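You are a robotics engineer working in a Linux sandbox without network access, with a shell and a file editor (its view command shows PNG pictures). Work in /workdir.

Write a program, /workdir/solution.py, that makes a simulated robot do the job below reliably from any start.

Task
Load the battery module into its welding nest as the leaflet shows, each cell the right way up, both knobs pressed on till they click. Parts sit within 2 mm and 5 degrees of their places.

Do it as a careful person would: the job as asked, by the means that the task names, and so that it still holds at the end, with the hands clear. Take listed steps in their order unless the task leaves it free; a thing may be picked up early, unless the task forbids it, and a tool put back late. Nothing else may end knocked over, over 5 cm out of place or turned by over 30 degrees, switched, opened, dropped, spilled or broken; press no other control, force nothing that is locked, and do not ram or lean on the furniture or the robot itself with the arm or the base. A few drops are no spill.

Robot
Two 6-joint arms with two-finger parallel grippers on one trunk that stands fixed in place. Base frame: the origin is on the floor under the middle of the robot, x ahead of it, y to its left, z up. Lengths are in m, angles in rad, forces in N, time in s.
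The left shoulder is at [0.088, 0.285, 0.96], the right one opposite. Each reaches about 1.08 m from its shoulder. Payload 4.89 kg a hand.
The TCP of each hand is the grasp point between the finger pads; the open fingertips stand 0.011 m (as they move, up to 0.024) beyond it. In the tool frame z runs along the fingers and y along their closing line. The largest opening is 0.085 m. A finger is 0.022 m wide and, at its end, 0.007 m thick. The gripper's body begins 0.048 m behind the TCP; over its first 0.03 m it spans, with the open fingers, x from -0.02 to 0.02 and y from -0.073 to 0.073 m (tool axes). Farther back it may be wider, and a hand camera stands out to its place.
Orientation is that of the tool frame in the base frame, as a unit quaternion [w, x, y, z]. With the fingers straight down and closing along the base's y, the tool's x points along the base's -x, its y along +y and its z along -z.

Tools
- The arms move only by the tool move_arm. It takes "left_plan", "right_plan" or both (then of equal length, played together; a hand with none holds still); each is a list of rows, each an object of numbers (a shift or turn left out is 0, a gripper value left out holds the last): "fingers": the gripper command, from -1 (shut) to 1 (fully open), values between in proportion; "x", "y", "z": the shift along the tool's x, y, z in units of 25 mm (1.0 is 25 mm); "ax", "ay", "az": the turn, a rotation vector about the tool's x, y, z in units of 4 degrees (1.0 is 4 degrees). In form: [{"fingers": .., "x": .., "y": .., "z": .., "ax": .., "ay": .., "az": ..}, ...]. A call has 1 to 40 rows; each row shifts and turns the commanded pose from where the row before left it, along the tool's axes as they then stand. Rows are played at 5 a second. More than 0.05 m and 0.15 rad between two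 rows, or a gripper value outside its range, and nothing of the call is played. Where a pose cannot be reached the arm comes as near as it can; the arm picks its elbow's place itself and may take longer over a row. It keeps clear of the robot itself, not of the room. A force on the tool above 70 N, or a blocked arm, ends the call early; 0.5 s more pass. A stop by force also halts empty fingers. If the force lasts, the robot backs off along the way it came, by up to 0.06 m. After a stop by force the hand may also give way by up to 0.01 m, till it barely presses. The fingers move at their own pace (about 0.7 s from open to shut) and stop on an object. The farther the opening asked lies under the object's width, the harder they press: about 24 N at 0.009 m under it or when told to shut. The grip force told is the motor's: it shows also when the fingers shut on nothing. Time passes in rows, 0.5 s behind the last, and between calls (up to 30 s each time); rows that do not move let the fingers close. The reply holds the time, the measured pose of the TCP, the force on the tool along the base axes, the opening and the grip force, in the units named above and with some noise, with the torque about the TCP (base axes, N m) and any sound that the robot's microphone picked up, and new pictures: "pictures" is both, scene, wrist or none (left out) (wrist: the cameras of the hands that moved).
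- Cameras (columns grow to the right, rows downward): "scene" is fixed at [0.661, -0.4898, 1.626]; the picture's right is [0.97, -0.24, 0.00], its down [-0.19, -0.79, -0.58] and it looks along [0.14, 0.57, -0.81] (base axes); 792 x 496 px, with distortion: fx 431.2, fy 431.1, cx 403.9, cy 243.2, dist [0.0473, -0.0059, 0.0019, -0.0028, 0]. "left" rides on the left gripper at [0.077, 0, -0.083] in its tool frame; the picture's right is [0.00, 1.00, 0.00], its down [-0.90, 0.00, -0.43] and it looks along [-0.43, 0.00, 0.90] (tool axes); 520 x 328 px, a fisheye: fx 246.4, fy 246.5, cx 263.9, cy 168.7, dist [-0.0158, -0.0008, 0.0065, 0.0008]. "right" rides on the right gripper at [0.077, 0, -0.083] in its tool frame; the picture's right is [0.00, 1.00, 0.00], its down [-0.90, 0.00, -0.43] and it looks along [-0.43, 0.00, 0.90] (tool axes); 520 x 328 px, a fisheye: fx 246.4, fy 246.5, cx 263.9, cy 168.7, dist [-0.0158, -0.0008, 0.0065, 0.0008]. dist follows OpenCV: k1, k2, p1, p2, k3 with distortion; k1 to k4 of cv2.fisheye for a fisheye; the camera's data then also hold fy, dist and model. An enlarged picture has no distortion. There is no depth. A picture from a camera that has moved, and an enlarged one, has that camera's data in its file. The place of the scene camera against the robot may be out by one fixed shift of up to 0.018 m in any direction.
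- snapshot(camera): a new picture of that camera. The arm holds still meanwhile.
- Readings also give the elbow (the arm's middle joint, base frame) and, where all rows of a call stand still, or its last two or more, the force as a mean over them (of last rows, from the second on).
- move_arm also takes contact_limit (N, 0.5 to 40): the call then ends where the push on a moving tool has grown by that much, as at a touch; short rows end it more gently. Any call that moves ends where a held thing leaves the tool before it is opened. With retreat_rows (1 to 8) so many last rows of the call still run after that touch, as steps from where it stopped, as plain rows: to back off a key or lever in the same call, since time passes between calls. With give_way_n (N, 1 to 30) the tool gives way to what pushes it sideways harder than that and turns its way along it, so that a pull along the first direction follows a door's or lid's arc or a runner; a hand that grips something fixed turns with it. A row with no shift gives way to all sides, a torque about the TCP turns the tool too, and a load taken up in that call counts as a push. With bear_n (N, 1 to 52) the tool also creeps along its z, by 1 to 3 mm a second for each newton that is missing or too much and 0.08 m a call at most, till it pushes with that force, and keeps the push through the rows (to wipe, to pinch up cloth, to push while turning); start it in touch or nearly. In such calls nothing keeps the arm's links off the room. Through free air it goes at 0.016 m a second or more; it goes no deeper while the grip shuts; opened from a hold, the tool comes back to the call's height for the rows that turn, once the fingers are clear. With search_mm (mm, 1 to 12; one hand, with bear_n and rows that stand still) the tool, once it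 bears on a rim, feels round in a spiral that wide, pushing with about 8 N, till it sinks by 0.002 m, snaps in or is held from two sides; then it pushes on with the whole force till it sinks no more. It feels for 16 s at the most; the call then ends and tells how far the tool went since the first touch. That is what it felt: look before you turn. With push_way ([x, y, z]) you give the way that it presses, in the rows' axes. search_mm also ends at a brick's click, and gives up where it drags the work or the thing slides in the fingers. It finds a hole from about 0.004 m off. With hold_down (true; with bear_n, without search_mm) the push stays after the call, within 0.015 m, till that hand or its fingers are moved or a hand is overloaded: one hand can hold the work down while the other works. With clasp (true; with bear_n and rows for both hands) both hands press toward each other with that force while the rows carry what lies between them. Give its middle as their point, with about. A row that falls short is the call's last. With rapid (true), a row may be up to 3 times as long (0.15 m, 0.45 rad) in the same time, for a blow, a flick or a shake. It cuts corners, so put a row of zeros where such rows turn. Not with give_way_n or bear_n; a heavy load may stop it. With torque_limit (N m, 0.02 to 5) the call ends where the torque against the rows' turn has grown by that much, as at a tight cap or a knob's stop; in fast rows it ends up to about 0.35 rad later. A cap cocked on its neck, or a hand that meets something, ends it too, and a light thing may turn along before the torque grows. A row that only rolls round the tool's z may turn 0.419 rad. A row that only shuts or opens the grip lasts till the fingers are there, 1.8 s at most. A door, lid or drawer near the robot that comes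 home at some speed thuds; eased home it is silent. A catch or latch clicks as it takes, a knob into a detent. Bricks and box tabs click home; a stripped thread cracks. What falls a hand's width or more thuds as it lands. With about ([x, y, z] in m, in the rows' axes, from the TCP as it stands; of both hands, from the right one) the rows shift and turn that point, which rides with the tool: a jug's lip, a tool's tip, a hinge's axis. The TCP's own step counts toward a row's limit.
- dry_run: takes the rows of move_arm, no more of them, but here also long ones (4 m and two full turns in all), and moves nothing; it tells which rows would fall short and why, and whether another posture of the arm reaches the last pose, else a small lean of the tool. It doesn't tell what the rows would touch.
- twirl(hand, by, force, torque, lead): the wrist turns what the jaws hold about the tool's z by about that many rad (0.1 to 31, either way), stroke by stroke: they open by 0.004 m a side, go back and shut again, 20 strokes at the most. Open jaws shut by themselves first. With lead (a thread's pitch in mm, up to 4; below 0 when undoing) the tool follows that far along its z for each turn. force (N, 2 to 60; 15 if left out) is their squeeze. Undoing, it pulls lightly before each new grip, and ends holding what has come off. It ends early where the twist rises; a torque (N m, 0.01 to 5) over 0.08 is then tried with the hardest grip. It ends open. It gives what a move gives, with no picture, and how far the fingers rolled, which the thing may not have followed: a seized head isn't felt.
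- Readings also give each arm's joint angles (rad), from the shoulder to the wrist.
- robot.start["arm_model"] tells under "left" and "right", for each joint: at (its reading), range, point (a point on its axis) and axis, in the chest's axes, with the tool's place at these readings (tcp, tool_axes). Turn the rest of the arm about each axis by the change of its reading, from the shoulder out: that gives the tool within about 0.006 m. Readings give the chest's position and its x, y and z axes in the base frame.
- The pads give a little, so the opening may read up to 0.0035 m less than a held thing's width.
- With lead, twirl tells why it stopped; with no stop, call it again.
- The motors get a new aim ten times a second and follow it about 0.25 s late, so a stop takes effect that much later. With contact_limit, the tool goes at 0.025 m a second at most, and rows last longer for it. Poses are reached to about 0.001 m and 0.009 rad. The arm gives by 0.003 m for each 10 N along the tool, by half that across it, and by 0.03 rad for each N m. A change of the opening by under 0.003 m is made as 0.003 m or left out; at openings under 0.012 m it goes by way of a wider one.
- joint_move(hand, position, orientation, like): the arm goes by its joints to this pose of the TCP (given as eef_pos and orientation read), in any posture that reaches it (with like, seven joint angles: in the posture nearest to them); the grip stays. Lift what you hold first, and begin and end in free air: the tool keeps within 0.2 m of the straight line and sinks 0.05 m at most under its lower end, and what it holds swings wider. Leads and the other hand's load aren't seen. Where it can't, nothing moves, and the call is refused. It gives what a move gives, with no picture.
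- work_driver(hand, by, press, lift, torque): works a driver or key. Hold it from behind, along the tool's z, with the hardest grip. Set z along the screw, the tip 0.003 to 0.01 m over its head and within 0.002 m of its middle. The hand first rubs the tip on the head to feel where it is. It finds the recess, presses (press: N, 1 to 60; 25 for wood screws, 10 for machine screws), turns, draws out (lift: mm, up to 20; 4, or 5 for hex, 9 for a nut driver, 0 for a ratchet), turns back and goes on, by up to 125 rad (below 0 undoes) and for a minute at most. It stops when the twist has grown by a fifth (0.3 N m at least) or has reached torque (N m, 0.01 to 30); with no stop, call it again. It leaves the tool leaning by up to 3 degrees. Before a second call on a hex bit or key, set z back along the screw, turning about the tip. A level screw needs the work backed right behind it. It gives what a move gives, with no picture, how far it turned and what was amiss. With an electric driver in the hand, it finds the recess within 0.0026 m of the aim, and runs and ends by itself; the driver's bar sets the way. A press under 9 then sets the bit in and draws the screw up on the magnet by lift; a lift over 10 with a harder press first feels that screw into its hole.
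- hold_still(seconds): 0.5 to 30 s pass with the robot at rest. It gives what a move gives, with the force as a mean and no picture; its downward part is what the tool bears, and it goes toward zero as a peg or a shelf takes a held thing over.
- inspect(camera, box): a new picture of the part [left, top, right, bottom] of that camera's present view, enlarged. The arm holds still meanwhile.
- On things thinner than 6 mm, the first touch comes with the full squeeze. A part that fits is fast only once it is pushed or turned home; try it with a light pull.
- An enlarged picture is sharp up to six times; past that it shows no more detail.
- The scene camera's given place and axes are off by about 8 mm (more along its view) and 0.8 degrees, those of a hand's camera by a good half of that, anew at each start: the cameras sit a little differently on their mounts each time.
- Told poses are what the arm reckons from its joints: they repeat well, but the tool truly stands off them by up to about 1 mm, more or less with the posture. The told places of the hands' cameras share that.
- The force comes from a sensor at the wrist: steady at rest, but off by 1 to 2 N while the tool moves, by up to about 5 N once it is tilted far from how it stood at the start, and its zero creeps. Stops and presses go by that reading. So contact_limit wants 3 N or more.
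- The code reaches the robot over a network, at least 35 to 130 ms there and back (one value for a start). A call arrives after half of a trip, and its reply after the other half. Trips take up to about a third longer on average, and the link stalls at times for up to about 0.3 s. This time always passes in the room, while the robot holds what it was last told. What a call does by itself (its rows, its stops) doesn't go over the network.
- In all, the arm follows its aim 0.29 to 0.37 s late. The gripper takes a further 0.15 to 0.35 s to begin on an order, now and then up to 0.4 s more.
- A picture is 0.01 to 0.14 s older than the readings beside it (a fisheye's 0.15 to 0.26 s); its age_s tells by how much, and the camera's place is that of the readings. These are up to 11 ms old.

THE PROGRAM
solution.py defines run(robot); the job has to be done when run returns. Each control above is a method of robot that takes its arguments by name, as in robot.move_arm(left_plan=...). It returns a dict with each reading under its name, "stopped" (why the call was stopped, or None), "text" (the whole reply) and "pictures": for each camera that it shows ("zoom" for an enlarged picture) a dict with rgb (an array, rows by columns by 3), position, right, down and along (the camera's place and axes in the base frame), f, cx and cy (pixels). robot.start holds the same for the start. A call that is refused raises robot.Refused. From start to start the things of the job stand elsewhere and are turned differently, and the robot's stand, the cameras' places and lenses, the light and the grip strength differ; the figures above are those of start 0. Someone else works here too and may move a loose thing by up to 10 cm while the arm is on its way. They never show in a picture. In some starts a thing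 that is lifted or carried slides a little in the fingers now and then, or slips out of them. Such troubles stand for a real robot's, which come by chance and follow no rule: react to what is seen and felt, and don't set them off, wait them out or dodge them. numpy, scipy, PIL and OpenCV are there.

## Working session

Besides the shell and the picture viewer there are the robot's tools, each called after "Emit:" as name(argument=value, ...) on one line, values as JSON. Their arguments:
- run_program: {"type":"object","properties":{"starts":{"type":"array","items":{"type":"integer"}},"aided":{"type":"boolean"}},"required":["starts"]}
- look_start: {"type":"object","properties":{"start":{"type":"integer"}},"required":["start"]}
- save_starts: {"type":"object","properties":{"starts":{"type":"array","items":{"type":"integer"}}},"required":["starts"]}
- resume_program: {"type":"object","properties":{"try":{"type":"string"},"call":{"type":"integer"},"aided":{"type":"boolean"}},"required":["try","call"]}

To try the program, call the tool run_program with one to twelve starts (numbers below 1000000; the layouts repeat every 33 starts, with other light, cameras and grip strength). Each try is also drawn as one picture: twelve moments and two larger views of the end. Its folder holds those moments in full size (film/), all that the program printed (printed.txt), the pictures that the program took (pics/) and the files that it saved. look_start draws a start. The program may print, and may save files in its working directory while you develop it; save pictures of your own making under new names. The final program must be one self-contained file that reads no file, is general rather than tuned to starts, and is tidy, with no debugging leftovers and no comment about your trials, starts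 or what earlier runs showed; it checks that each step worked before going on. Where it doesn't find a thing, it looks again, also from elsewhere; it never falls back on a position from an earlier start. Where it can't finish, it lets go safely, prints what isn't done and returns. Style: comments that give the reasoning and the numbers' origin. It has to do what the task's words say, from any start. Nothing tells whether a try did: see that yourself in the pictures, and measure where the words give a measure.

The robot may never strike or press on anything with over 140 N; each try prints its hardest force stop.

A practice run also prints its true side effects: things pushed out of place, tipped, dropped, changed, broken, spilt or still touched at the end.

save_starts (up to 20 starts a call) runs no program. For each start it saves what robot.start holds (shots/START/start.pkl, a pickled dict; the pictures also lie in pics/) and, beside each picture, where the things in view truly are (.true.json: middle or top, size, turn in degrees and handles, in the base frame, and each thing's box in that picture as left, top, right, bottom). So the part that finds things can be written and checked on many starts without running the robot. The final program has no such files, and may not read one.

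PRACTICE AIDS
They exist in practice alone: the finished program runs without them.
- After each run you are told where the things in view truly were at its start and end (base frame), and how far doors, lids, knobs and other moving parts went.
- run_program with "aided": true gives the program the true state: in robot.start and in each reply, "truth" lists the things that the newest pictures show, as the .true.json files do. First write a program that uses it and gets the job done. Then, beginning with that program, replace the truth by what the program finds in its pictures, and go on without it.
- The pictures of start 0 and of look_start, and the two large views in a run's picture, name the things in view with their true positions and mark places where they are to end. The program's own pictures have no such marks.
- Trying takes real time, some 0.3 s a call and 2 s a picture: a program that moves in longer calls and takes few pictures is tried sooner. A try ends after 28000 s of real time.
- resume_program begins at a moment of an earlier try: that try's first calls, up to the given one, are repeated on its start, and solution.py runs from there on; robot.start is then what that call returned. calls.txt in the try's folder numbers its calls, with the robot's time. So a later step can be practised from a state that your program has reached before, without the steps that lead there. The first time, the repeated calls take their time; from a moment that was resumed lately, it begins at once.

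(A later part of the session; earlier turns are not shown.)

```bash
cd /workdir && wc -l dev/*.py && cat dev/e_finding.py
```

```text
   170 dev/a_geom.py
   169 dev/b_shape.py
    55 dev/base0.py
    15 dev/build.py
   272 dev/c_parts.py
    25 dev/cmp.py
   221 dev/d_vision.py
   466 dev/e_finding.py
     2 dev/ed.py
    25 dev/ex1.py
    18 dev/ex2.py
    35 dev/ex3.py
    22 dev/ex4.py
    11 dev/ex5.py
    51 dev/ex_base.py
   120 dev/f_arm.py
    39 dev/fake.py
   302 dev/g_plan.py
   288 dev/h_hands.py
   470 dev/i_job.py
    37 dev/lab.py
    37 dev/mc.py
    35 dev/mc2.py
    24 dev/mc3.py
    12 dev/mont.py
    80 dev/off.py
    38 dev/regress.py
    23 dev/restock.py
    22 dev/stock.py
    21 dev/sumlog.py
    13 dev/t1.py
    14 dev/t10.py
    11 dev/t11.py
    16 dev/t12.py
    26 dev/t13.py
    20 dev/t14.py
    18 dev/t15.py
    14 dev/t16.py
    20 dev/t2.py
    64 dev/t3.py
    33 dev/t4.py
    15 dev/t5.py
    36 dev/t6.py
    22 dev/t7.py
    20 dev/t8.py
    21 dev/t9.py
    11 dev/u1.py
     4 dev/u2.py
     5 dev/u3.py
     4 dev/u4.py
    12 dev/u5.py
    12 dev/u6.py
    10 dev/v.py
    23 dev/x1.py
    38 dev/x2.py
    40 dev/x3.py
    68 dev/x4.py
     7 dev/x5.py
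     6 dev/x6.py
   116 dev/z_dev.py
  3824 total


# ----------------------------------------------------------------------------------------------
# Finding things: a colour pattern on a chart of the table proposes places, the edges confirm them.
# ----------------------------------------------------------------------------------------------

GRID = 2 * MM
CHART_X, CHART_Y = np.arange(0.5, 1.22, GRID), np.arange(-0.74, 0.74, GRID)   # as far as the arms reach
CONVINCING = 0.7   # the merit of a fit in plain view; the wrong way up, two thirds of a part's edges may still match


def tints(colours):
    """How surely (0 to 1) each colour is one of the job's. Shares of the sum don't mind shadows."""
    r, g, b = np.moveaxis(colours / (colours.sum(axis=-1, keepdims=True) + 0.1), -1, 0)
    red = ramp(r + b - 2 * g, 0.18, 0.32) * ramp(r - b, 0.1, 0.2)
    blue = ramp(np.minimum(g, b) - r, 0.03, 0.09)   # the cells' wrap, also where it glares; the floor has less green
    return {"red": red, "blue": blue, "cell": np.maximum(red, blue),
            "warm": ramp(r - b, 0.1, 0.22) * (1 - red),   # copper and orange
            "green": ramp(2 * g - r - b, 0.12, 0.28),
            "dark": ramp(colours.max(axis=-1), 0.58, 0.42),
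            "black": ramp(colours.max(axis=-1), 0.34, 0.2)}


def evidence(picture, tint):
    if tint == "hole":   # darker than its surroundings in every direction, unlike an edge or a shadow line
        grey = picture.image.max(axis=2)
        strokes = (cv2.line(np.zeros((23, 23), np.uint8), (x, y), (22 - x, 22 - y), 1)
                   for i in (0, 5, 11, 17) for x, y in ((i, 0), (22, i)))
        filled = np.min([cv2.morphologyEx(grey, cv2.MORPH_CLOSE, stroke) for stroke in strokes], axis=0)
        return ramp(1 - grey / (filled + 0.02), 0.06, 0.25)
    return tints(picture.image)[tint]


def chart(pictures, tint, level, screens=()):
    """A tint at one height over the table (rows y, columns x), and where it was seen at all."""
    x, y = np.meshgrid(np.float32(CHART_X), np.float32(CHART_Y))
    total, weight = np.zeros((2,) + x.shape, np.float32)
    plane = np.array([[GRID, 0, CHART_X[0]], [0, GRID, CHART_Y[0]], [0, 0, level], [0, 0, 1]])
    for p in pictures:
        H = np.array([[p.focal, 0, p.centre[0]], [0, p.focal, p.centre[1]], [0, 0, 1]]) @ (inv(p.T) @ plane)[:3]
        free, shown = (cv2.warpPerspective(image, H, x.shape[::-1], flags=cv2.INTER_LINEAR | cv2.WARP_INVERSE_MAP)
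                       for image in (p.free(screens, level), cv2.blur(evidence(p, tint), (3, 3))))
        slant = ((x - p.eye[0]) ** 2 + (y - p.eye[1]) ** 2) / (p.eye[2] - level) ** 2
        w = free / (0.3 + slant) ** 2   # steep views weigh most
        total += w * shown
        weight += w
    return total / (weight + 1e-3), weight > 0.1


def table_top(pictures):
    """Which of the chart is table, and where its front edge is: the floor around it is dark."""
    floor = chart(pictures, "dark", TABLE)[0]
    columns = (floor[np.abs(CHART_Y) < 0.3].mean(axis=0) > 0.45) & (CHART_X < 0.7)
    front = CHART_X[columns].max(initial=CHART_X[0]) + GRID
    rows = floor[:, (CHART_X > front) & (CHART_X < front + 0.35)].mean(axis=1) > 0.75
    beside = binary_opening(rows, np.ones(10))   # a streak under 20 mm is a black part in line with a shadow
    return np.outer(~beside, CHART_X > front), front


def spot(x, y):
    return block(x, y, (-50, 50))


def dot(x, y, radius):
    return drum(x, y, radius, (-50, 50))


def distance(points, solids):
    return np.min([solid.distance(points) for solid in solids] + [np.ones(len(points))], axis=0)


def overlaps(shape, T, solids):
    """Whether a thing would lie inside others. Its lower half may lie in a box, as pockets aren't modelled."""
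    body = shape.solids[0].at(T)
    points = body.grown(-min(3 * MM, body.half.min() / 2)).skin(8 * MM)
    upper, rounds = points[points[:, 2] >= body.T[2, 3] - 1e-6], [solid for solid in solids if solid.round]
    return max((distance(upper, solids) < 0).mean(), (distance(points, rounds) < 0).mean()) > 0.12


def genuine(fit, tint, screens):
    """The long parts share one outline, so the mask has to show its holes, and the others their colour."""
    picture = fit.sets[0].picture
    if fit.shape is MASK:
        return abs(unit(picture.eye - fit.T[:3, 3]) @ fit.T[:3, 2]) > 0.25
    corners = np.array([(x, y, 0) for x in (-82, -72, 72, 82) for y in (-18, 18)]) * MM
    corners = apply(fit.T @ fit.shape.solids[0].T, corners)
    shown = tints(picture.colours(corners))[tint][picture.visible(corners, screens)]
    return shown.sum() >= 0.4 * len(shown)


def confirm(shape, guess, pictures, spread, screens, tries=4):
    """The better fit of those in the two pictures that show the place best."""
    points = apply(guess, shape.edges[:, :3])
    merit = np.array([p.visible(points, screens).mean() ** 2 / np.linalg.norm(p.eye - guess[:3, 3]) for p in pictures])
    return max((search(shape, guess, [pictures[i]], spread, 5.5 * MM, screens, tries)
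                for i in np.argsort(-merit)[:2] if merit[i] >= 0.3 * merit.max()), key=lambda f: f.merit)


class Pattern:
    """How a resting thing looks from above: spots of a tint at some height, with a rim that lacks the tint."""

    def __init__(self, shape, tint, level, spots, turns, rests=(np.eye(4),), spread=(4, 1, 0.3, 4), tries=4, least=0.4):
        self.shape, self.tint, self.level, self.spots, self.least = shape, tint, level * MM, spots, least
        self.turns, self.rests, self.spread, self.tries = np.asarray(turns) * DEG, rests, spread, tries
        self.size = int(max(np.linalg.norm(s.T[:2, 3]) + np.linalg.norm(s.half[:2]) for s in spots) / GRID) + 4

    def template(self, yaw):
        x, y = np.meshgrid(*[np.arange(-self.size, self.size + 1) * GRID] * 2)
        points = apply(spin(EZ, -yaw), np.c_[x.ravel(), y.ravel(), 0 * x.ravel()])
        d = distance(points, self.spots).reshape(x.shape) / GRID
        on = np.clip(0.5 - d, 0, 1)
        rim = np.clip(3.5 - d, 0, 1) - on
        return np.float32(on / on.sum() - rim / rim.sum())

    def proposals(self, pictures, screens, area, ground):
        """How clearly the pattern shows on a ground of this height, and at what pose; the clearest first."""
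        shown, seen = chart(pictures, self.tint, ground + self.level, screens)
        # What is wider than 100 mm both ways is the floor or other furniture, not a part.
        wide = cv2.morphologyEx(np.maximum(shown, ~seen) * area, cv2.MORPH_OPEN, np.ones((51, 51), np.uint8))
        shown = np.maximum(shown - wide, 0) * area
        scores = np.array([cv2.filter2D(shown, -1, self.template(yaw), borderType=cv2.BORDER_CONSTANT)
                           for yaw in self.turns])
        best, which = scores.max(axis=0), scores.argmax(axis=0)
        while best.max() > 0.15:
            row, column = np.unravel_index(best.argmax(), best.shape)
            yield best.max(), flat(CHART_X[column], CHART_Y[row], ground, self.turns[which[row, column]])
            cv2.circle(best, (int(column), int(row)), self.size // 2 + 1, 0, -1)

    def find(self, pictures, known, wanted, area, ground=TABLE):
        """The best fits, up to so many, that overlap neither each other nor the known solids."""
        found, fits = [], []
        for _, guess in itertools.islice(self.proposals(pictures, known, area, ground), wanted + 5):
            fits += [confirm(self.shape, guess @ rest, pictures, doubt(*self.spread, rest[2, :3]), known, self.tries)
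                     for rest in self.rests]
            found, taken = [], list(known)
            for fit in sorted(fits, key=lambda f: -f.merit):
                if (len(found) < wanted and fit.score > 0.55 and fit.merit > self.least
                        and not overlaps(self.shape, fit.T, taken)
                        and (self.shape not in LONG_PARTS or genuine(fit, self.tint, known))):
                    found.append(fit)
                    taken += self.shape.at(fit.T)
            if sum(f.merit > CONVINCING for f in found) == wanted:
                break
        return found


def rests(shape, tilt, ways=1):
    """Poses of a tipped thing that faces so many ways."""
    return [spin(EZ, 2 * np.pi * i / ways) @ tipped(shape, tilt) for i in range(ways)]


def long_part(shape, tint, level, spots, tilts, *others, heights=(0, 10), spread=(7, 6, 8, 4), tries=10):
    """A long part lies on the table, on the 10 mm rails or aslant on both; else it may have tumbled."""
    upright = [shift(z=height * MM) for height in heights]
    tumbled = [rest for tilt in tilts for rest in rests(shape, tilt, 1 if tilt == 180 else 2)]
    return [Pattern(shape, tint, level, spots, HALF_TURN, upright, spread, tries, CONVINCING),
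            *(Pattern(shape, *other, HALF_TURN, poses, (7, 4, 6, 4), 16, CONVINCING) for *other, poses in others),
            Pattern(shape, tint, level, spots, HALF_TURN, tumbled, (7, 6, 8, 4), tries, CONVINCING),
            Pattern(shape, tint, level, spots, HALF_TURN, upright + tumbled[:2], (7, 6, 8, 4), tries)]


HALF_TURN, QUARTER_TURN, FACING_ROBOT = np.arange(-180, 0, 4), np.arange(0, 90, 6), np.arange(-130, -49, 2)
LONG_PART, LONG_SIDE = [spot((-92, 92), (-28, 28))], [spot((-92, 92), (-10, 10))]
SQUARE, HALF_SQUARE = [spot((-24, 24), (-24, 24))], [spot((-11, 11), (-24, 24))]
# Large things come first: what they cover is no longer taken for something small of the same colour.
# The later patterns of a kind, for one that has fallen, are tried only while one is missing.
PATTERNS = [
    Pattern(NEST, "red", 15, [spot((x - 10, x + 10), (-7, 7)) for x in COLUMNS[::2]], FACING_ROBOT,
< truncated lines 270-303 >
...shape.edges[shape.edges[:, 15] == 3]
    points, across = apply(T, edges[:, :3]), edges[:, 6:9] @ T[:3, :3].T
    contrasts = []
    for picture in pictures:
        seen = picture.visible(points, screens)
        if seen.mean() > 0.5:
            u = picture.pixels(points[seen])
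            normal = unit(picture.pixels(points[seen] + 1e-4 * across[seen]) - u)
            profile = picture.sample(u[:, None] + np.linspace(-2, 2, 5)[None, :, None] * normal[:, None])
            change = np.linalg.norm(profile.max(axis=1) - profile.min(axis=1), axis=1)
            contrasts.append(np.median(change / profile.sum(axis=2).mean(axis=1)))
    return np.mean(contrasts) if contrasts else 0.0


def overhang(shape, T, pictures, screens):
    """Whether copper shows (+) or not (-) where this pose has the terminal's tab stand out past its foot."""
    foot, tab = shape.at(T)
    points = Solid(tab.T, np.maximum(tab.half - 1.5 * MM, 0)).skin(2 * MM)
    total = 0.0
    for picture in pictures:
        beyond = picture.eye + 1.5 * (points - picture.eye)
        seen = picture.visible(points, screens) & ~foot.grown(np.array([1.2, 1.2, 0]) * MM).hides(picture.eye, beyond)
        if seen.any():
            total += (tints(picture.colours(points[seen]))["warm"] - 0.5).sum() / len(points)
    return total


def bore(shape, T, pictures, screens):
    """Whether a dark hole shows (+) or not (-) where this pose has the knob's bore."""
    hole, rim = (apply(T, np.c_[circle(0, 0, radius * MM)[0], np.zeros(20)]) for radius in (2.5, 7))
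    shades = [np.median(p.colours(hole)) / np.median(p.colours(rim)) for p in pictures
              if unit(T[:3, 3] - p.eye) @ T[:3, 2] > 0.35 and p.visible(rim, screens).all()]
    return 0.6 - np.mean(shades) if shades else 0.0   # the bore is a tenth as bright as its rim


def which_way(fit, pictures, screens):
    """The fit's pose or its twin, and by what margin the pictures prefer it."""
    shape, picture = fit.shape, fit.sets[0].picture
    # A fallen bar shows that by its tilt, and a tumbled frame is looked at again once it is upright.
    if shape.twin is None or shape is not KNOB and tilt_of(fit.T) > (20 if shape in BARS else 60) * DEG:
        return fit.T, np.inf
    poses = [fit.T, Fit(shape, fit.T @ shape.twin, [picture], doubt(2, 0.3, 0.3, 2), 2 * MM, screens).T]
    scores = [{TERMINAL: overhang, KNOB: bore}.get(shape, clarity)(shape, T, pictures, screens) for T in poses]
    return poses[np.argmax(scores)], abs(scores[0] - scores[1])


def fits_at_rest(shape, T, picture, screens):
    """Fits for all the ways in which a small thing can rest where the picture shows the pose T."""
    eye, middle = picture.eye, shape.middle(T)
    column = np.linspace(np.r_[middle[:2], TABLE], middle, 60)
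    ground = column[distance(column, screens) < 0, 2].max(initial=TABLE)
    for tilt in RESTS[shape]:
        for yaw in range(0, 360 // (1 if tilt % 180 else len(shape.turns)), 30):
            rest = flat(0, 0, ground, yaw * DEG) @ tipped(shape, tilt)
            x, y, _ = eye + (middle - eye) * (shape.middle(rest)[2] - eye[2]) / (middle[2] - eye[2])
            yield Fit(shape, shift(x, y) @ rest, [picture], doubt(5, 2, 2, 15, rest[2, :3]), 8 * MM, screens)


def fit_any_way(shape, guess, pictures, screens):
    """The fit that best suits views from several sides, however the thing has come to lie near the guess."""
    middle, random = pose(shape.solids[0].T[:3, 3]), np.random.default_rng(0)
    best = Fit(shape, guess, pictures, doubt(5, 5, 10, 10), 5.5 * MM, screens)
    for scatter in np.geomspace(3, 16, 500) * MM:   # about one start in fifty ends at the true pose
        if best.score > 0.88 and best.merit > 0.6:
            break
        if random.random() < 0.25:
            base, turned = best.T, turn(random.normal(0, 8 * DEG, 3))
        elif shape in LONG_PARTS:   # its length shows plainly, so it is mostly rolled about that
            base, turned = guess, turn(random.normal(0, 9 * DEG, 3)) @ turn(EX * random.uniform(-np.pi, np.pi))
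        else:
            base, turned = guess, Rotation.from_quat(random.normal(size=4)).as_matrix()
        start = pose(random.normal(0, scatter, 3)) @ base @ middle @ pose(rotation=turned) @ inv(middle)
        fit = Fit(shape, start, pictures, doubt(12, 12, 30, 30), 12 * MM, screens)
        if (fit.merit > best.merit and shape.skin(fit.T, 1)[:, 2].min() > TABLE - 3 * MM
                and not overlaps(shape, fit.T, screens)):
            best = fit
    return best


# How far a thing's pose is trusted: hardly, as for one in a usual pose, or as measured from several sides.
GUESSED, SEEN, EXAMINED = range(3)


class Thing:
    def __init__(self, shape, T, state, trust=SEEN):
        self.shape, self.T, self.trust = shape, T, trust
        self.state = state   # fixed, loose, held or placed
        self.safe = False   # known to be within reach when its turn comes
        self.certainty = np.inf   # how clearly it was seen which way round it lies

    @property
    def solids(self):
        return self.shape.at(self.T)

    @property
    def spread(self):
        """How far off a close look may find it. A thing that stands level on the table has its height from that."""
        level = abs(self.T[2, 2]) > np.cos((0.5 if self.shape in LONG_PARTS else 3.5) * DEG)
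        low = self.shape.skin(self.T, 1)[:, 2].min() < TABLE + 3 * MM
        return doubt(4, 0.7, 0.3, 4) if level and low else doubt(4, 3, 3, 3)

    def matches(self, T, place, angle):
        """Whether the outline at T is this thing's, whichever way round it lies."""
        twins = [np.eye(4)] if self.shape.twin is None else [np.eye(4), self.shape.twin]
        steps = [offset(self.T @ turned @ twin, T) for turned in self.shape.turns for twin in twins]
        return any(np.linalg.norm(step[:3]) < place and np.linalg.norm(step[3:]) < angle for step in steps)


def locate(thing, picture, screens):
    """The best fit near where a thing was last seen. A fallen thing may rest another way than it seemed to."""
    shape = thing.shape
    if thing.trust == EXAMINED:   # one view can add little to that
        return Fit(shape, thing.T, [picture], doubt(1.5, 0.7, 0.7, 1), 4 * MM, screens)
    fit = search(shape, thing.T, [picture], thing.spread, 5.5 * MM, screens)
    if fit.score < 0.75 and shape is UPPER:   # upside down, on its walls, it looks much the same but lies 4 mm higher
        higher = search(shape, raised(thing.T, 4 * MM), [picture], doubt(4, 2, 1, 3), 5.5 * MM, screens)
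        fit = max(fit, higher, key=lambda f: f.merit)
    if fit.score < 0.9 and shape in RESTS:
        other = max(fits_at_rest(shape, thing.T, picture, screens), key=lambda f: f.merit)
        fit = other if other.score > 0.6 and other.merit > fit.merit + 0.1 else fit
    for tilt, turned in itertools.product(RESTS.get(shape, ())[1:], shape.turns):
        rest = tipped(shape, tilt)
        ground = fit.T @ turned @ inv(rest)
        if tilt_of(ground) < 9 * DEG and ground[2, 3] < TABLE + 4 * MM:
            # The table tells its height better than the picture does.
            guess = flat(*shape.middle(fit.T)[:2], TABLE, yaw_of(ground)) @ rest
            flush = Fit(shape, guess, [picture], doubt(4, 0.5, 0.3, 4, rest[2, :3]), 4 * MM, screens)
            return flush if flush.score > fit.score - 0.12 else fit
    return fit


class Bench:
    """All that is known to be on the table."""

    def __init__(self):
        self.things, self.table, self.front = [], None, CHART_X[0]
        self.phantoms = []   # what seemed to show from afar in this survey, but didn't from close by
        self.bumps = []   # (load, its solids) where it met something unseen on the way down to the table

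    def of(self, shape, *states):
        return [t for t in self.things if t.shape is shape and (not states or t.state in states)]

    @property
    def nest(self):
        return self.of(NEST)[0].T

    @property
    def loose(self):
        return [t for t in self.things if t.state == "loose"]

    def on_nest(self, thing):
        """Whether a thing lies where the module is built."""
        return block((-100, 100), (-36, 36), (-2, 200)).at(self.nest).distance(thing.shape.skin(thing.T)).min() < 0

    def by_nest(self, thing):
        """Whether a thing is so near that the stack may be in the hand's way."""
        return NEST.solids[0].at(self.nest).distance(thing.shape.skin(thing.T)).min() < 0.14

    def solids(self, *but):
        return [solid for t in self.things if t.state != "held" and t not in but for solid in t.solids]

    def stack(self):
        """The nest with the long parts that are in it, as one shape."""
        stack = Shape("stack")
        for t in self.of(NEST) + [t for t in self.things if t.state == "placed" and t.shape in LONG_PARTS]:
            stack.include(t.shape, (inv(self.nest) @ t.T)[2, 3])
        return stack

    def missing(self, shape):
        return NUMBERS.get(shape, 1) - len(self.of(shape))

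    def doubtful(self, thing):
        """A bar that seems to lie on another thing of its colour may be no more than that thing's edges."""
        alike = [solid.grown(0.02 * EZ) for t in self.loose if t is not thing and t.shape in (*BARS, UPPER)
                 for solid in t.solids]
        return thing.shape in BARS and distance(thing.T[None, :3, 3], alike)[0] < 0

    @property
    def incomplete(self):
        return any(self.missing(pattern.shape) for pattern in PATTERNS)

    def searches(self):
        """The patterns of what is missing, each with an area and the height of the ground there, in turn."""
        grounds = [(self.table, 0)]
        if self.of(NEST):   # what has fallen may lie on the nest, tray or a flat part, or on the stack
            on_nest = np.hypot(CHART_X - self.nest[0, 3], (CHART_Y[:, None] - self.nest[1, 3]) / 2) < 0.07
            grounds += [(self.table, 16)] + [(on_nest, height) for height in (39, 89, 110)]
        for (area, height), pattern in itertools.product(grounds, PATTERNS[2:]):
            hidden = pattern.shape in BARS and height > 16 and self.of(UPPER, "placed")   # copper on orange
            if self.missing(pattern.shape) and not hidden:
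                yield pattern, area, TABLE + height * MM

    def known(self, shape):
        """The solids where no thing of this shape is to be found."""
        return self.solids() + [solid for t in self.phantoms if t.shape is shape for solid in t.solids]

    def take_stock(self, pictures):
        """Finds all loose things anew, and the fixtures that aren't known yet. Returns those not found again."""
        self.table, self.front = table_top(pictures)
        before, self.things = self.loose, [t for t in self.things if t.state != "loose"]
        for pattern in PATTERNS[:2]:
            self.find(pictures, pattern, self.table, TABLE)
        for pattern, area, ground in self.searches():
            if pattern.shape is CELL and self.of(NEST):   # the long parts that cover the rails are known by now
                self.find_beside_nest(pictures)
            self.find(pictures, pattern, area, ground)
        unseen = list(before)
        for thing in self.loose:
            self.settle(thing, pictures)
            thing.trust = GUESSED if before or self.doubtful(thing) else SEEN
            for old in unseen:   # what is known of a thing that hasn't moved still holds
                if old.shape is thing.shape and old.trust != GUESSED and old.matches(thing.T, 6 * MM, 9 * DEG):
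                    thing.trust = old.trust
                    if old.trust == EXAMINED or old.certainty > thing.certainty:
                        thing.T, thing.certainty = old.T, old.certainty
                    unseen.remove(old)
                    break
        return unseen

    def leads(self, pictures):
        """Where a missing thing's colour shows, though its edges fit none of its usual poses; the clearest first."""
        leads = [(clearness, Thing(pattern.shape, guess @ pattern.rests[0], "loose"))
                 for pattern, area, ground in self.searches() for clearness, guess
                 in itertools.islice(pattern.proposals(pictures, self.known(pattern.shape), area, ground), 3)]
        return [lead for _, lead in sorted(leads, key=lambda item: -item[0])]

    def wanted(self, lead):
        """Whether such a thing is missing and hasn't been sought there in vain."""
        tried = [t.shape.middle(t.T) - lead.shape.middle(lead.T) for t in self.phantoms if t.shape is lead.shape]
        return self.missing(lead.shape) and all(np.linalg.norm(step) > 0.015 for step in tried)

    def drop(self, thing):
        """Lowers a thing that was lost in the air till it meets the table or another thing."""
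        skin, solids = thing.shape.skin(thing.T), self.solids(thing)
        while skin[:, 2].min() > TABLE + 2 * MM and distance(skin, solids).min() > 2 * MM:
            skin, thing.T = skin - 2 * MM * EZ, raised(thing.T, -2 * MM)

    def settle(self, thing, pictures):
        """A long part with nothing under it lies flat on the table, which one view alone hardly shows."""
        level, others = flat(*thing.T[:2, 3], TABLE, yaw_of(thing.T)), self.solids(thing)
        if (thing.shape in LONG_PARTS and tilt_of(thing.T) < 10 * DEG
                and distance(thing.shape.skin(level), others).min() > -MM):
            free, flush = (confirm(thing.shape, T, pictures, spread, others, 0)
                           for T, spread in ((thing.T, thing.spread), (level, doubt(4, 0.7, 0.2, 3))))
            sunk = thing.shape.skin(free.T, 1)[:, 2].min() < TABLE - 2.5 * MM
            if flush.score > (0.55 if sunk else free.score - 0.12):
                thing.T = flush.T

    def find(self, pictures, pattern, area, ground):
        shape, known = pattern.shape, self.known(pattern.shape)
        for fit in pattern.find(pictures, known, self.missing(shape), area, ground) if self.missing(shape) else ():
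            if distance(shape.skin(fit.T), [nest.solids[0] for nest in self.of(NEST)]).min() < -4 * MM:
                continue   # it can't be inside the nest's plate, so it stands on it and is found at that height
            thing = Thing(shape, fit.T, "fixed" if shape in (NEST, LEAFLET) else "loose")
            thing.T, thing.certainty = which_way(fit, pictures, known)
            self.things.append(thing)
            note("found", shape.name, where(thing.T), "score %.2f merit %.2f sure %.2f" % (fit.score, fit.merit, thing.certainty))   # DEV

    def find_beside_nest(self, pictures):
        for shape, place in BESIDE_NEST.items():
            if self.missing(shape):
                fit = confirm(shape, self.nest @ place, pictures, doubt(4, 0.5, 0.1, 1), self.solids())
                if fit.score > 0.4:
                    self.things.append(Thing(shape, fit.T, "fixed"))
                    note("found", shape.name, where(fit.T), "score %.2f merit %.2f" % (fit.score, fit.merit))   # DEV
```

```bash
cd /workdir && cat dev/h_hands.py
```

```text
# ----------------------------------------------------------------------------------------------
# The single actions: looking round, picking up, putting down, handing over.
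# ----------------------------------------------------------------------------------------------

TOUCH = 4   # N; the wrist's reading is off by up to 2 N while it moves
# Where the hands look first: x, y (to the hand's own side) and the pitch. The views overlap by a third.
SURVEY = ((0.73, 0.44, 10), (1.0, 0.44, -12), (1.0, 0.147, -12), (0.73, 0.147, 10))


def heights(start, end, slow=()):
    """Steps of 5 mm down from start to end, but of 1 mm within 4 mm of the heights where a touch is likely."""
    steps = [start]
    while steps[-1] > end + 1e-6:
        near = any(-4 * MM < steps[-1] - h < 8 * MM for h in slow)
        steps.append(max(steps[-1] - (1 if near else 5) * MM, end))
    return steps[1:]


def seated(fit, T):
    """Whether a part shows at the pose T; one view from above tells its height to about 1.5 mm."""
    x, y, z = (fit.T - T)[:3, 3]
    level = fit.T[:3, 2] @ T[:3, 2] > np.cos(3 * DEG)
    return fit.score > 0.5 and fit.merit > 0.4 and np.hypot(x, y) < 2 * MM and abs(z) < 3 * MM and level


class Hands:
    def __init__(self, robot):
        self.robot = robot
        self.arms = [Arm(robot, "right"), Arm(robot, "left")]
        self.bench = Bench()
        self.asides = itertools.cycle((0, 0.06, -0.06))   # each look round is from other places than the last

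    def other(self, arm):
        return self.arms[arm is self.arms[0]]

    def body(self, arm):
        load = arm.load.shape.at(arm.T @ inv(arm.grip.G)) if arm.load else []
        return body_solids(arm, arm.T, arm.joints, arm.width) + load

    def travel(self, arm, goal, opening=None, alone=True):
        other = self.other(arm)
        if alone and apart(other.T, other.home) > 0.01:
            self.travel(other, other.home, alone=False)
        poses = route(arm, goal, self.bench.solids() + self.body(other))
        if poses is None:
            raise Mishap(f"the {arm.name} arm finds no free way")
        arm.move(poses, opening)

    # Looking.

    def look_round(self, aside=0.0):
        pictures = []
        for arm in self.arms:
            for x, y, pitch in SURVEY:
                target = np.array([x - abs(aside) / 2, arm.side * y + aside, TABLE])
                view = viewpoint(target, 0.43, np.pi + 3 * aside, pitch * DEG)
                self.travel(arm, view, None if arm.load else WIDE_OPEN)
                pictures.append(arm.look(around(target, 0.2)))
                pictures[-1].screens += self.body(arm)[-2:] if arm.load else []
            if arm.white is None:
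                arm.white = np.median([p.white for p in pictures[-len(SURVEY):]], axis=0)
        return pictures

    def survey(self, *hints):
        """Finds all things. What has moved, and where a missing thing might be, is examined from close by."""
        bench, pictures = self.bench, []
        bench.phantoms = []
        for last in (False, False, True):
            pictures += self.look_round(next(self.asides))
            unseen = bench.take_stock(pictures)
            for thing in bench.loose:
                if thing.trust == GUESSED and not self.examine(thing):
                    bench.things.remove(thing)
                    bench.phantoms.append(thing)
            leads = itertools.islice(filter(bench.wanted, bench.leads(pictures)), 4) if last else ()
            for lead in itertools.chain(filter(bench.wanted, [*unseen, *hints]), leads):
                (bench.things if self.examine(lead) else bench.phantoms).append(lead)
            if not bench.incomplete:
                return

    def views(self, thing, reach, headings, pitches):
        """The arms and poses from which a camera has a thing's middle in plain view; the nearer arm first."""
        middle, solids = thing.shape.middle(thing.T), self.bench.solids(thing)
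        screens = [solid for solid in solids if solid.distance(middle[None])[0] > 0]
        for arm in sorted(self.arms, key=lambda a: -a.side * middle[1]):
            for T in viewpoints(arm, middle, reach, headings, pitches, solids):
                if not any(solid.hides((T @ arm.mount)[:3, 3], middle[None])[0] for solid in screens):
                    yield arm, T

    def examine(self, thing):
        """Finds a thing's pose by views from three sides, even if it leans on another. Returns whether it is there."""
        shape, solids, pictures = thing.shape, self.bench.solids(thing), []
        middle, radius = shape.middle(thing.T), shape.solids[0].radius
        views = list(self.views(thing, 0.21 + radius, np.arange(0, 360, 30) * DEG, (0, -12, -24)))
        views = [(arm, T) for arm, T in views if arm is views[0][0]]
        eye = lambda view: (view[1] @ CAMERA)[:3, 3]
        for _ in views[:3]:   # the steepest view first, then each as far from the others as can be
            arm, T = max(views, key=lambda view: min([np.linalg.norm(eye(view) - p.eye) for p in pictures] or [eye(view)[2]]))
            self.travel(arm, T, WIDE_OPEN)
            pictures.append(arm.look(around(middle, radius + 0.025)))
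        fit = fit_any_way(shape, thing.T, pictures, solids)
        note_fit("examine", fit, thing.T)   # DEV
        if fit.score <= 0.55 or fit.merit <= 0.3 or overlaps(shape, fit.T, solids):
            return False
        (thing.T, thing.certainty), thing.trust = which_way(fit, pictures, solids), EXAMINED
        return True

    def measure_fingers(self, arm):
        """A first measure of the camera's place, with the pale table behind the black pads."""
        pictures = []
        for x, y in ((0.76, 0.25), (0.72, 0.45)):
            self.travel(arm, shift(x, arm.side * y, 1.05) @ pointing_down(np.pi, -10 * DEG), WIDE_OPEN)
            pictures.append(arm.look_at_fingers())
        return arm.calibrate(pictures)

    def measure_nest(self, arm, pads):
        """Views of the level nest from three sides fix both its pose and the camera's aim. Returns the pictures."""
        bench, pictures = self.bench, []
        for distance, heading in ((0.26, 180 + 50 * arm.side), (0.32, 180), (0.26, 180 - 60 * arm.side)):
            headings = (heading - arm.side * np.arange(0, 90, 15)) * DEG
            views = viewpoints(arm, apply(bench.nest, 0.03 * EZ), distance, headings, (0, -10, -20), bench.solids())
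            for T in itertools.islice(views, 1):
                self.travel(arm, T)
                pictures.append(arm.look(NEST.skin(bench.nest, 1)))
                pictures[-1].screens += bench.solids(*bench.of(NEST))
        level = flat(*bench.nest[:2, 3], TABLE + NEST_THICKNESS, yaw_of(bench.nest))
        fit = Fit(NEST, level, pictures, doubt(4, 1, 0.05, 2), 5.5 * MM)
        note_fit("nest", fit, level)   # DEV
        if fit.score < 0.4:
            raise Mishap("the nest doesn't show clearly")
        before = arm.mount   # DEV
        nest = NEST, fit.T, doubt(4, 0.7, 0.05, 2), pictures
        arm.mount, (_, arm.nest) = adjust_mount(arm.mount, CAMERA, [pads, nest])
        note("mount", arm.name, step_text(offset(CAMERA, arm.mount)), "change", step_text(offset(before, arm.mount)), "nest", where(arm.nest))   # DEV
        note_fit("nest", Fit(NEST, arm.nest, pictures, doubt(.01, .01, .01, .01), 0.7 * MM), fit.T)   # DEV
        return pictures

    def sight_stack(self, arm, picture, screens=()):
        """Renews where this arm sees the nest; in another posture it is off by another millimetre."""
        bench = self.bench
        others = [s for t in bench.things if t.state != "held" and t.shape is not NEST
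                  and not (t.state == "placed" and t.shape in LONG_PARTS) for s in t.solids]
        spread = doubt(1.5, 0.7, 0.05, 0.4)
        fit = Fit(bench.stack(), bench.nest, [picture], spread, 2 * MM, others + list(screens), arm.nest)
        note_fit("stack", fit, bench.nest)   # DEV
        if fit.score > 0.4 and fit.count > 40:
            arm.nest = fit.T

    def sight(self, arm, thing):
        """A close look at a loose thing and its neighbours. Raises Mishap if it is no longer there."""
        picture = arm.look(np.vstack([thing.shape.skin(thing.T, 1), around(thing.shape.middle(thing.T), 0.05)]))
        fit = locate(thing, picture, self.bench.solids(thing))
        note_fit("sight", fit, thing.T)   # DEV
        if fit.score <= 0.55 or fit.merit <= 0.3:
            thing.trust = GUESSED
            raise Mishap(f"the {thing.shape.name} is no longer where it was")
        T, certainty = which_way(fit, [picture], self.bench.solids(thing))
        if fit.T[:3, 2] @ thing.T[:3, 2] < 0.9 or thing.shape is KNOB and certainty > SURE:
            thing.T, thing.certainty = T, certainty
        else:
            thing.T = fit.T
        for other in self.bench.loose:
            if other is not thing and other.trust == SEEN and apart(other.T, thing.T) < 0.14:
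                fit = Fit(other.shape, other.T, [picture], other.spread, 5.5 * MM, self.bench.solids(other))
                other.T = fit.T if fit.score > 0.55 and fit.merit > 0.5 else other.T

    def sight_from_the_side(self, thing):
        """Settles which way round a thing lies, by a slanting view across it."""
        solids, blanks = self.bench.solids(thing), 0
        x, y = thing.T[:2, 0 if abs(thing.T[2, 2]) > 0.5 else 2]
        for arm, T in self.views(thing, 0.25, np.arctan2(y, x) + np.array([0, 180, 30, -30, 150, 210]) * DEG, (-25,)):
            self.travel(arm, T, WIDE_OPEN)
            picture = arm.look(thing.shape.skin(thing.T, 1))
            fit = locate(thing, picture, solids)
            note_fit("side", fit, thing.T)   # DEV
            if fit.score < 0.45:
                thing.trust = GUESSED
                raise Mishap(f"the {thing.shape.name} is no longer where it was")
            thing.T, certainty = which_way(fit, [picture], solids)
            note("certainty", certainty)   # DEV
            if fit.score < 0.6:   # a poor fit may lay the faint edges on others
                continue
            thing.certainty, blanks = certainty, blanks + (certainty < SURE / 2)
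            if thing.shape is UPPER and blanks == 3:   # in plain view, yet without walls: it lies on them
                thing.T, thing.certainty = thing.T @ shift(z=12 * MM) @ spin(EX, np.pi), np.inf
            if thing.certainty > SURE:
                return
        thing.certainty = SURE   # the last view has to do

    def sight_load(self, arm, screens=()):
        """Measures how the load sits. The pads fix it along their closing line and leave it free about that line."""
        shape, guess = arm.load.shape, arm.T @ inv(arm.grip.G)
        picture = arm.look(np.vstack([shape.skin(guess, 1), around(shape.middle(guess), 0.055)]))
        fit = search(shape, guess, [picture], doubt(3, 0.5, 0.6, 5, arm.grip.G[:3, 1]), 4 * MM, screens, 20)
        if shape in (*BARS, KNOB):
            # A small part shows its depth only to 2 mm: unless it has clearly slid, it sits as it was taken.
            firm = Fit(shape, guess, [picture], doubt(0.4, 0.2, 0.5, 0.5), 2 * MM, screens)
            note("loose load", step_text(offset(guess, fit.T)), "%.2f firm %.2f" % (fit.detail, firm.detail))   # DEV
            fit = firm if firm.detail > fit.detail - 0.2 and firm.score > 0.4 else fit
        note_fit("load", fit, guess)   # DEV
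        if fit.score < 0.4:
            raise Mishap(f"the {shape.name} doesn't show in the fingers")
        arm.grip = arm.grip.slipped(inv(fit.T) @ arm.T)
        return picture

    def sight_place(self, place, thing):
        """The fit that shows a part seated in its place, or None. If one view leaves doubt, others follow."""
        skin, solids = place.shape.skin(self.bench.nest @ place.T, 1), self.bench.solids(thing)
        top = np.r_[skin[:, :2].mean(axis=0), skin[:, 2].max()]
        others = ((arm, view) for arm in sorted(self.arms, key=lambda arm: -arm.side * top[1])
                  for view in viewpoints(arm, top, 0.24, np.array([180, 130, 230, 90, 270]) * DEG, (-10,), solids))
        near = [(arm, None) for arm in self.arms if np.linalg.norm(arm.T[:3, 3] - top) < 0.2]
        for arm, view in itertools.chain(near, itertools.islice(others, 2)):
            if view is not None:
                self.travel(arm, view, WIDE_OPEN)
            T, picture = arm.nest @ place.T, arm.look(np.vstack([skin, around(top, 0.05)]))
            fit = search(place.shape, T, [picture], doubt(1, 5, 1.5, 1.5), 4 * MM, solids)
            note_fit("seated", fit, T)   # DEV
            if seated(fit, T):
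                return fit
        return None

    # Handling.

    def grasp(self, stance, thing):
        """From the hover over a thing: down, and shut."""
        arm, grip = stance.arm, stance.grip
        arm.feel(straight(arm.T, stance.tool(stance.height()), 5 * MM)
                 + [stance.tool(h) for h in heights(stance.height(), 0, [-3 * MM])], TOUCH)
        down = stance.height() < 2.5 * MM
        if down:
            arm.fingers(0)
        if not down or not grip.holds(arm.width):
            arm.fingers(grip.opening)
            arm.move(straight(arm.T, stance.tool(stance.rise), 0.015))
            thing.trust = GUESSED
            raise Mishap(f"the fingers {'missed' if down else 'met something on the way to'} the {thing.shape.name}")
        # The pads centre the thing and turn it to face them; along them it stays where the hand met it.
        arm.grip = grip.slipped(nudge(grip.G, offset(stance.tool(), arm.T) * (1, 0, 1, 0, 1, 0)))
        arm.load, thing.state, thing.trust = thing, "held", SEEN

    def lift(self, stance):
        stance.arm.move(straight(stance.arm.T, stance.tool(stance.rise), 0.012))

    def lower(self, stance, levels, unloaded):
        """Leads the load down its guide, level by level, giving way to the side where the guide pushes it.

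        The joints stick and slip by 0.7 mm, more than the holes' play, and a part that is left on a
        chamfer tips in the pads at 3 N. At rest the wrist reads to 0.3 N and 0.02 N m."""
        arm = stance.arm
        for level in levels:
            down = [pose(stance.up * (h - stance.height())) @ arm.T for h in heights(stance.height(), level, [0])]
            arm.feel(down, 10, rests=3)
            for _ in range(4 if level > stance.gap else 0):
                fx, fy, _, _, _, twist = arm.wrench - unloaded
                note("   lower %.1f" % (stance.height() / MM), np.round(arm.wrench - unloaded, 2))   # DEV
                if np.hypot(fx, fy) < 1.3 and abs(twist) < 0.07:
                    break
                # Two thirds of what the arm was measured to give: 0.3 mm a newton, 4.5 degrees a newton metre.
                T = spin(EZ, np.clip(3 * twist, -1, 1) * DEG) @ arm.T
                T[:3, 3] = arm.T[:3, 3] + np.clip([0.2 * fx, 0.2 * fy, 0], -1, 1) * MM
                arm.play([T], rests=3)
            if stance.height() > level + 3 * MM:
                return

    def let_go(self, stance):
        arm, thing = stance.arm, stance.arm.load
        arm.fingers(arm.grip.release)
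        thing.T, thing.state, arm.load = toppled(thing.shape, stance.T), "loose", None
        arm.move(straight(arm.T, pose(stance.up * (stance.rise - stance.height())) @ arm.T, 0.02))

    def hand_over(self, give, take):
        giver, taker, thing = give.arm, take.arm, give.arm.load
        self.travel(giver, give.tool())
        self.travel(taker, take.tool(take.rise), take.grip.opening + 6 * MM, alone=False)
        picture = taker.look(thing.shape.skin(take.T, 1))
        screens = self.body(giver)[:-len(thing.shape.solids)]
        fit = search(thing.shape, take.T, [picture], doubt(3, 3, 3, 3), 5.5 * MM, screens, 20)
        note_fit("offer", fit, take.T)   # DEV
        if fit.score < 0.45:
            raise Mishap(f"the {thing.shape.name} doesn't show in the {giver.name} hand")
        take.T = fit.T
        self.grasp(take, thing)
        giver.fingers(giver.grip.opening + 6 * MM)
        giver.load = None
        giver.move(straight(giver.T, give.tool(give.rise), 0.02))
```

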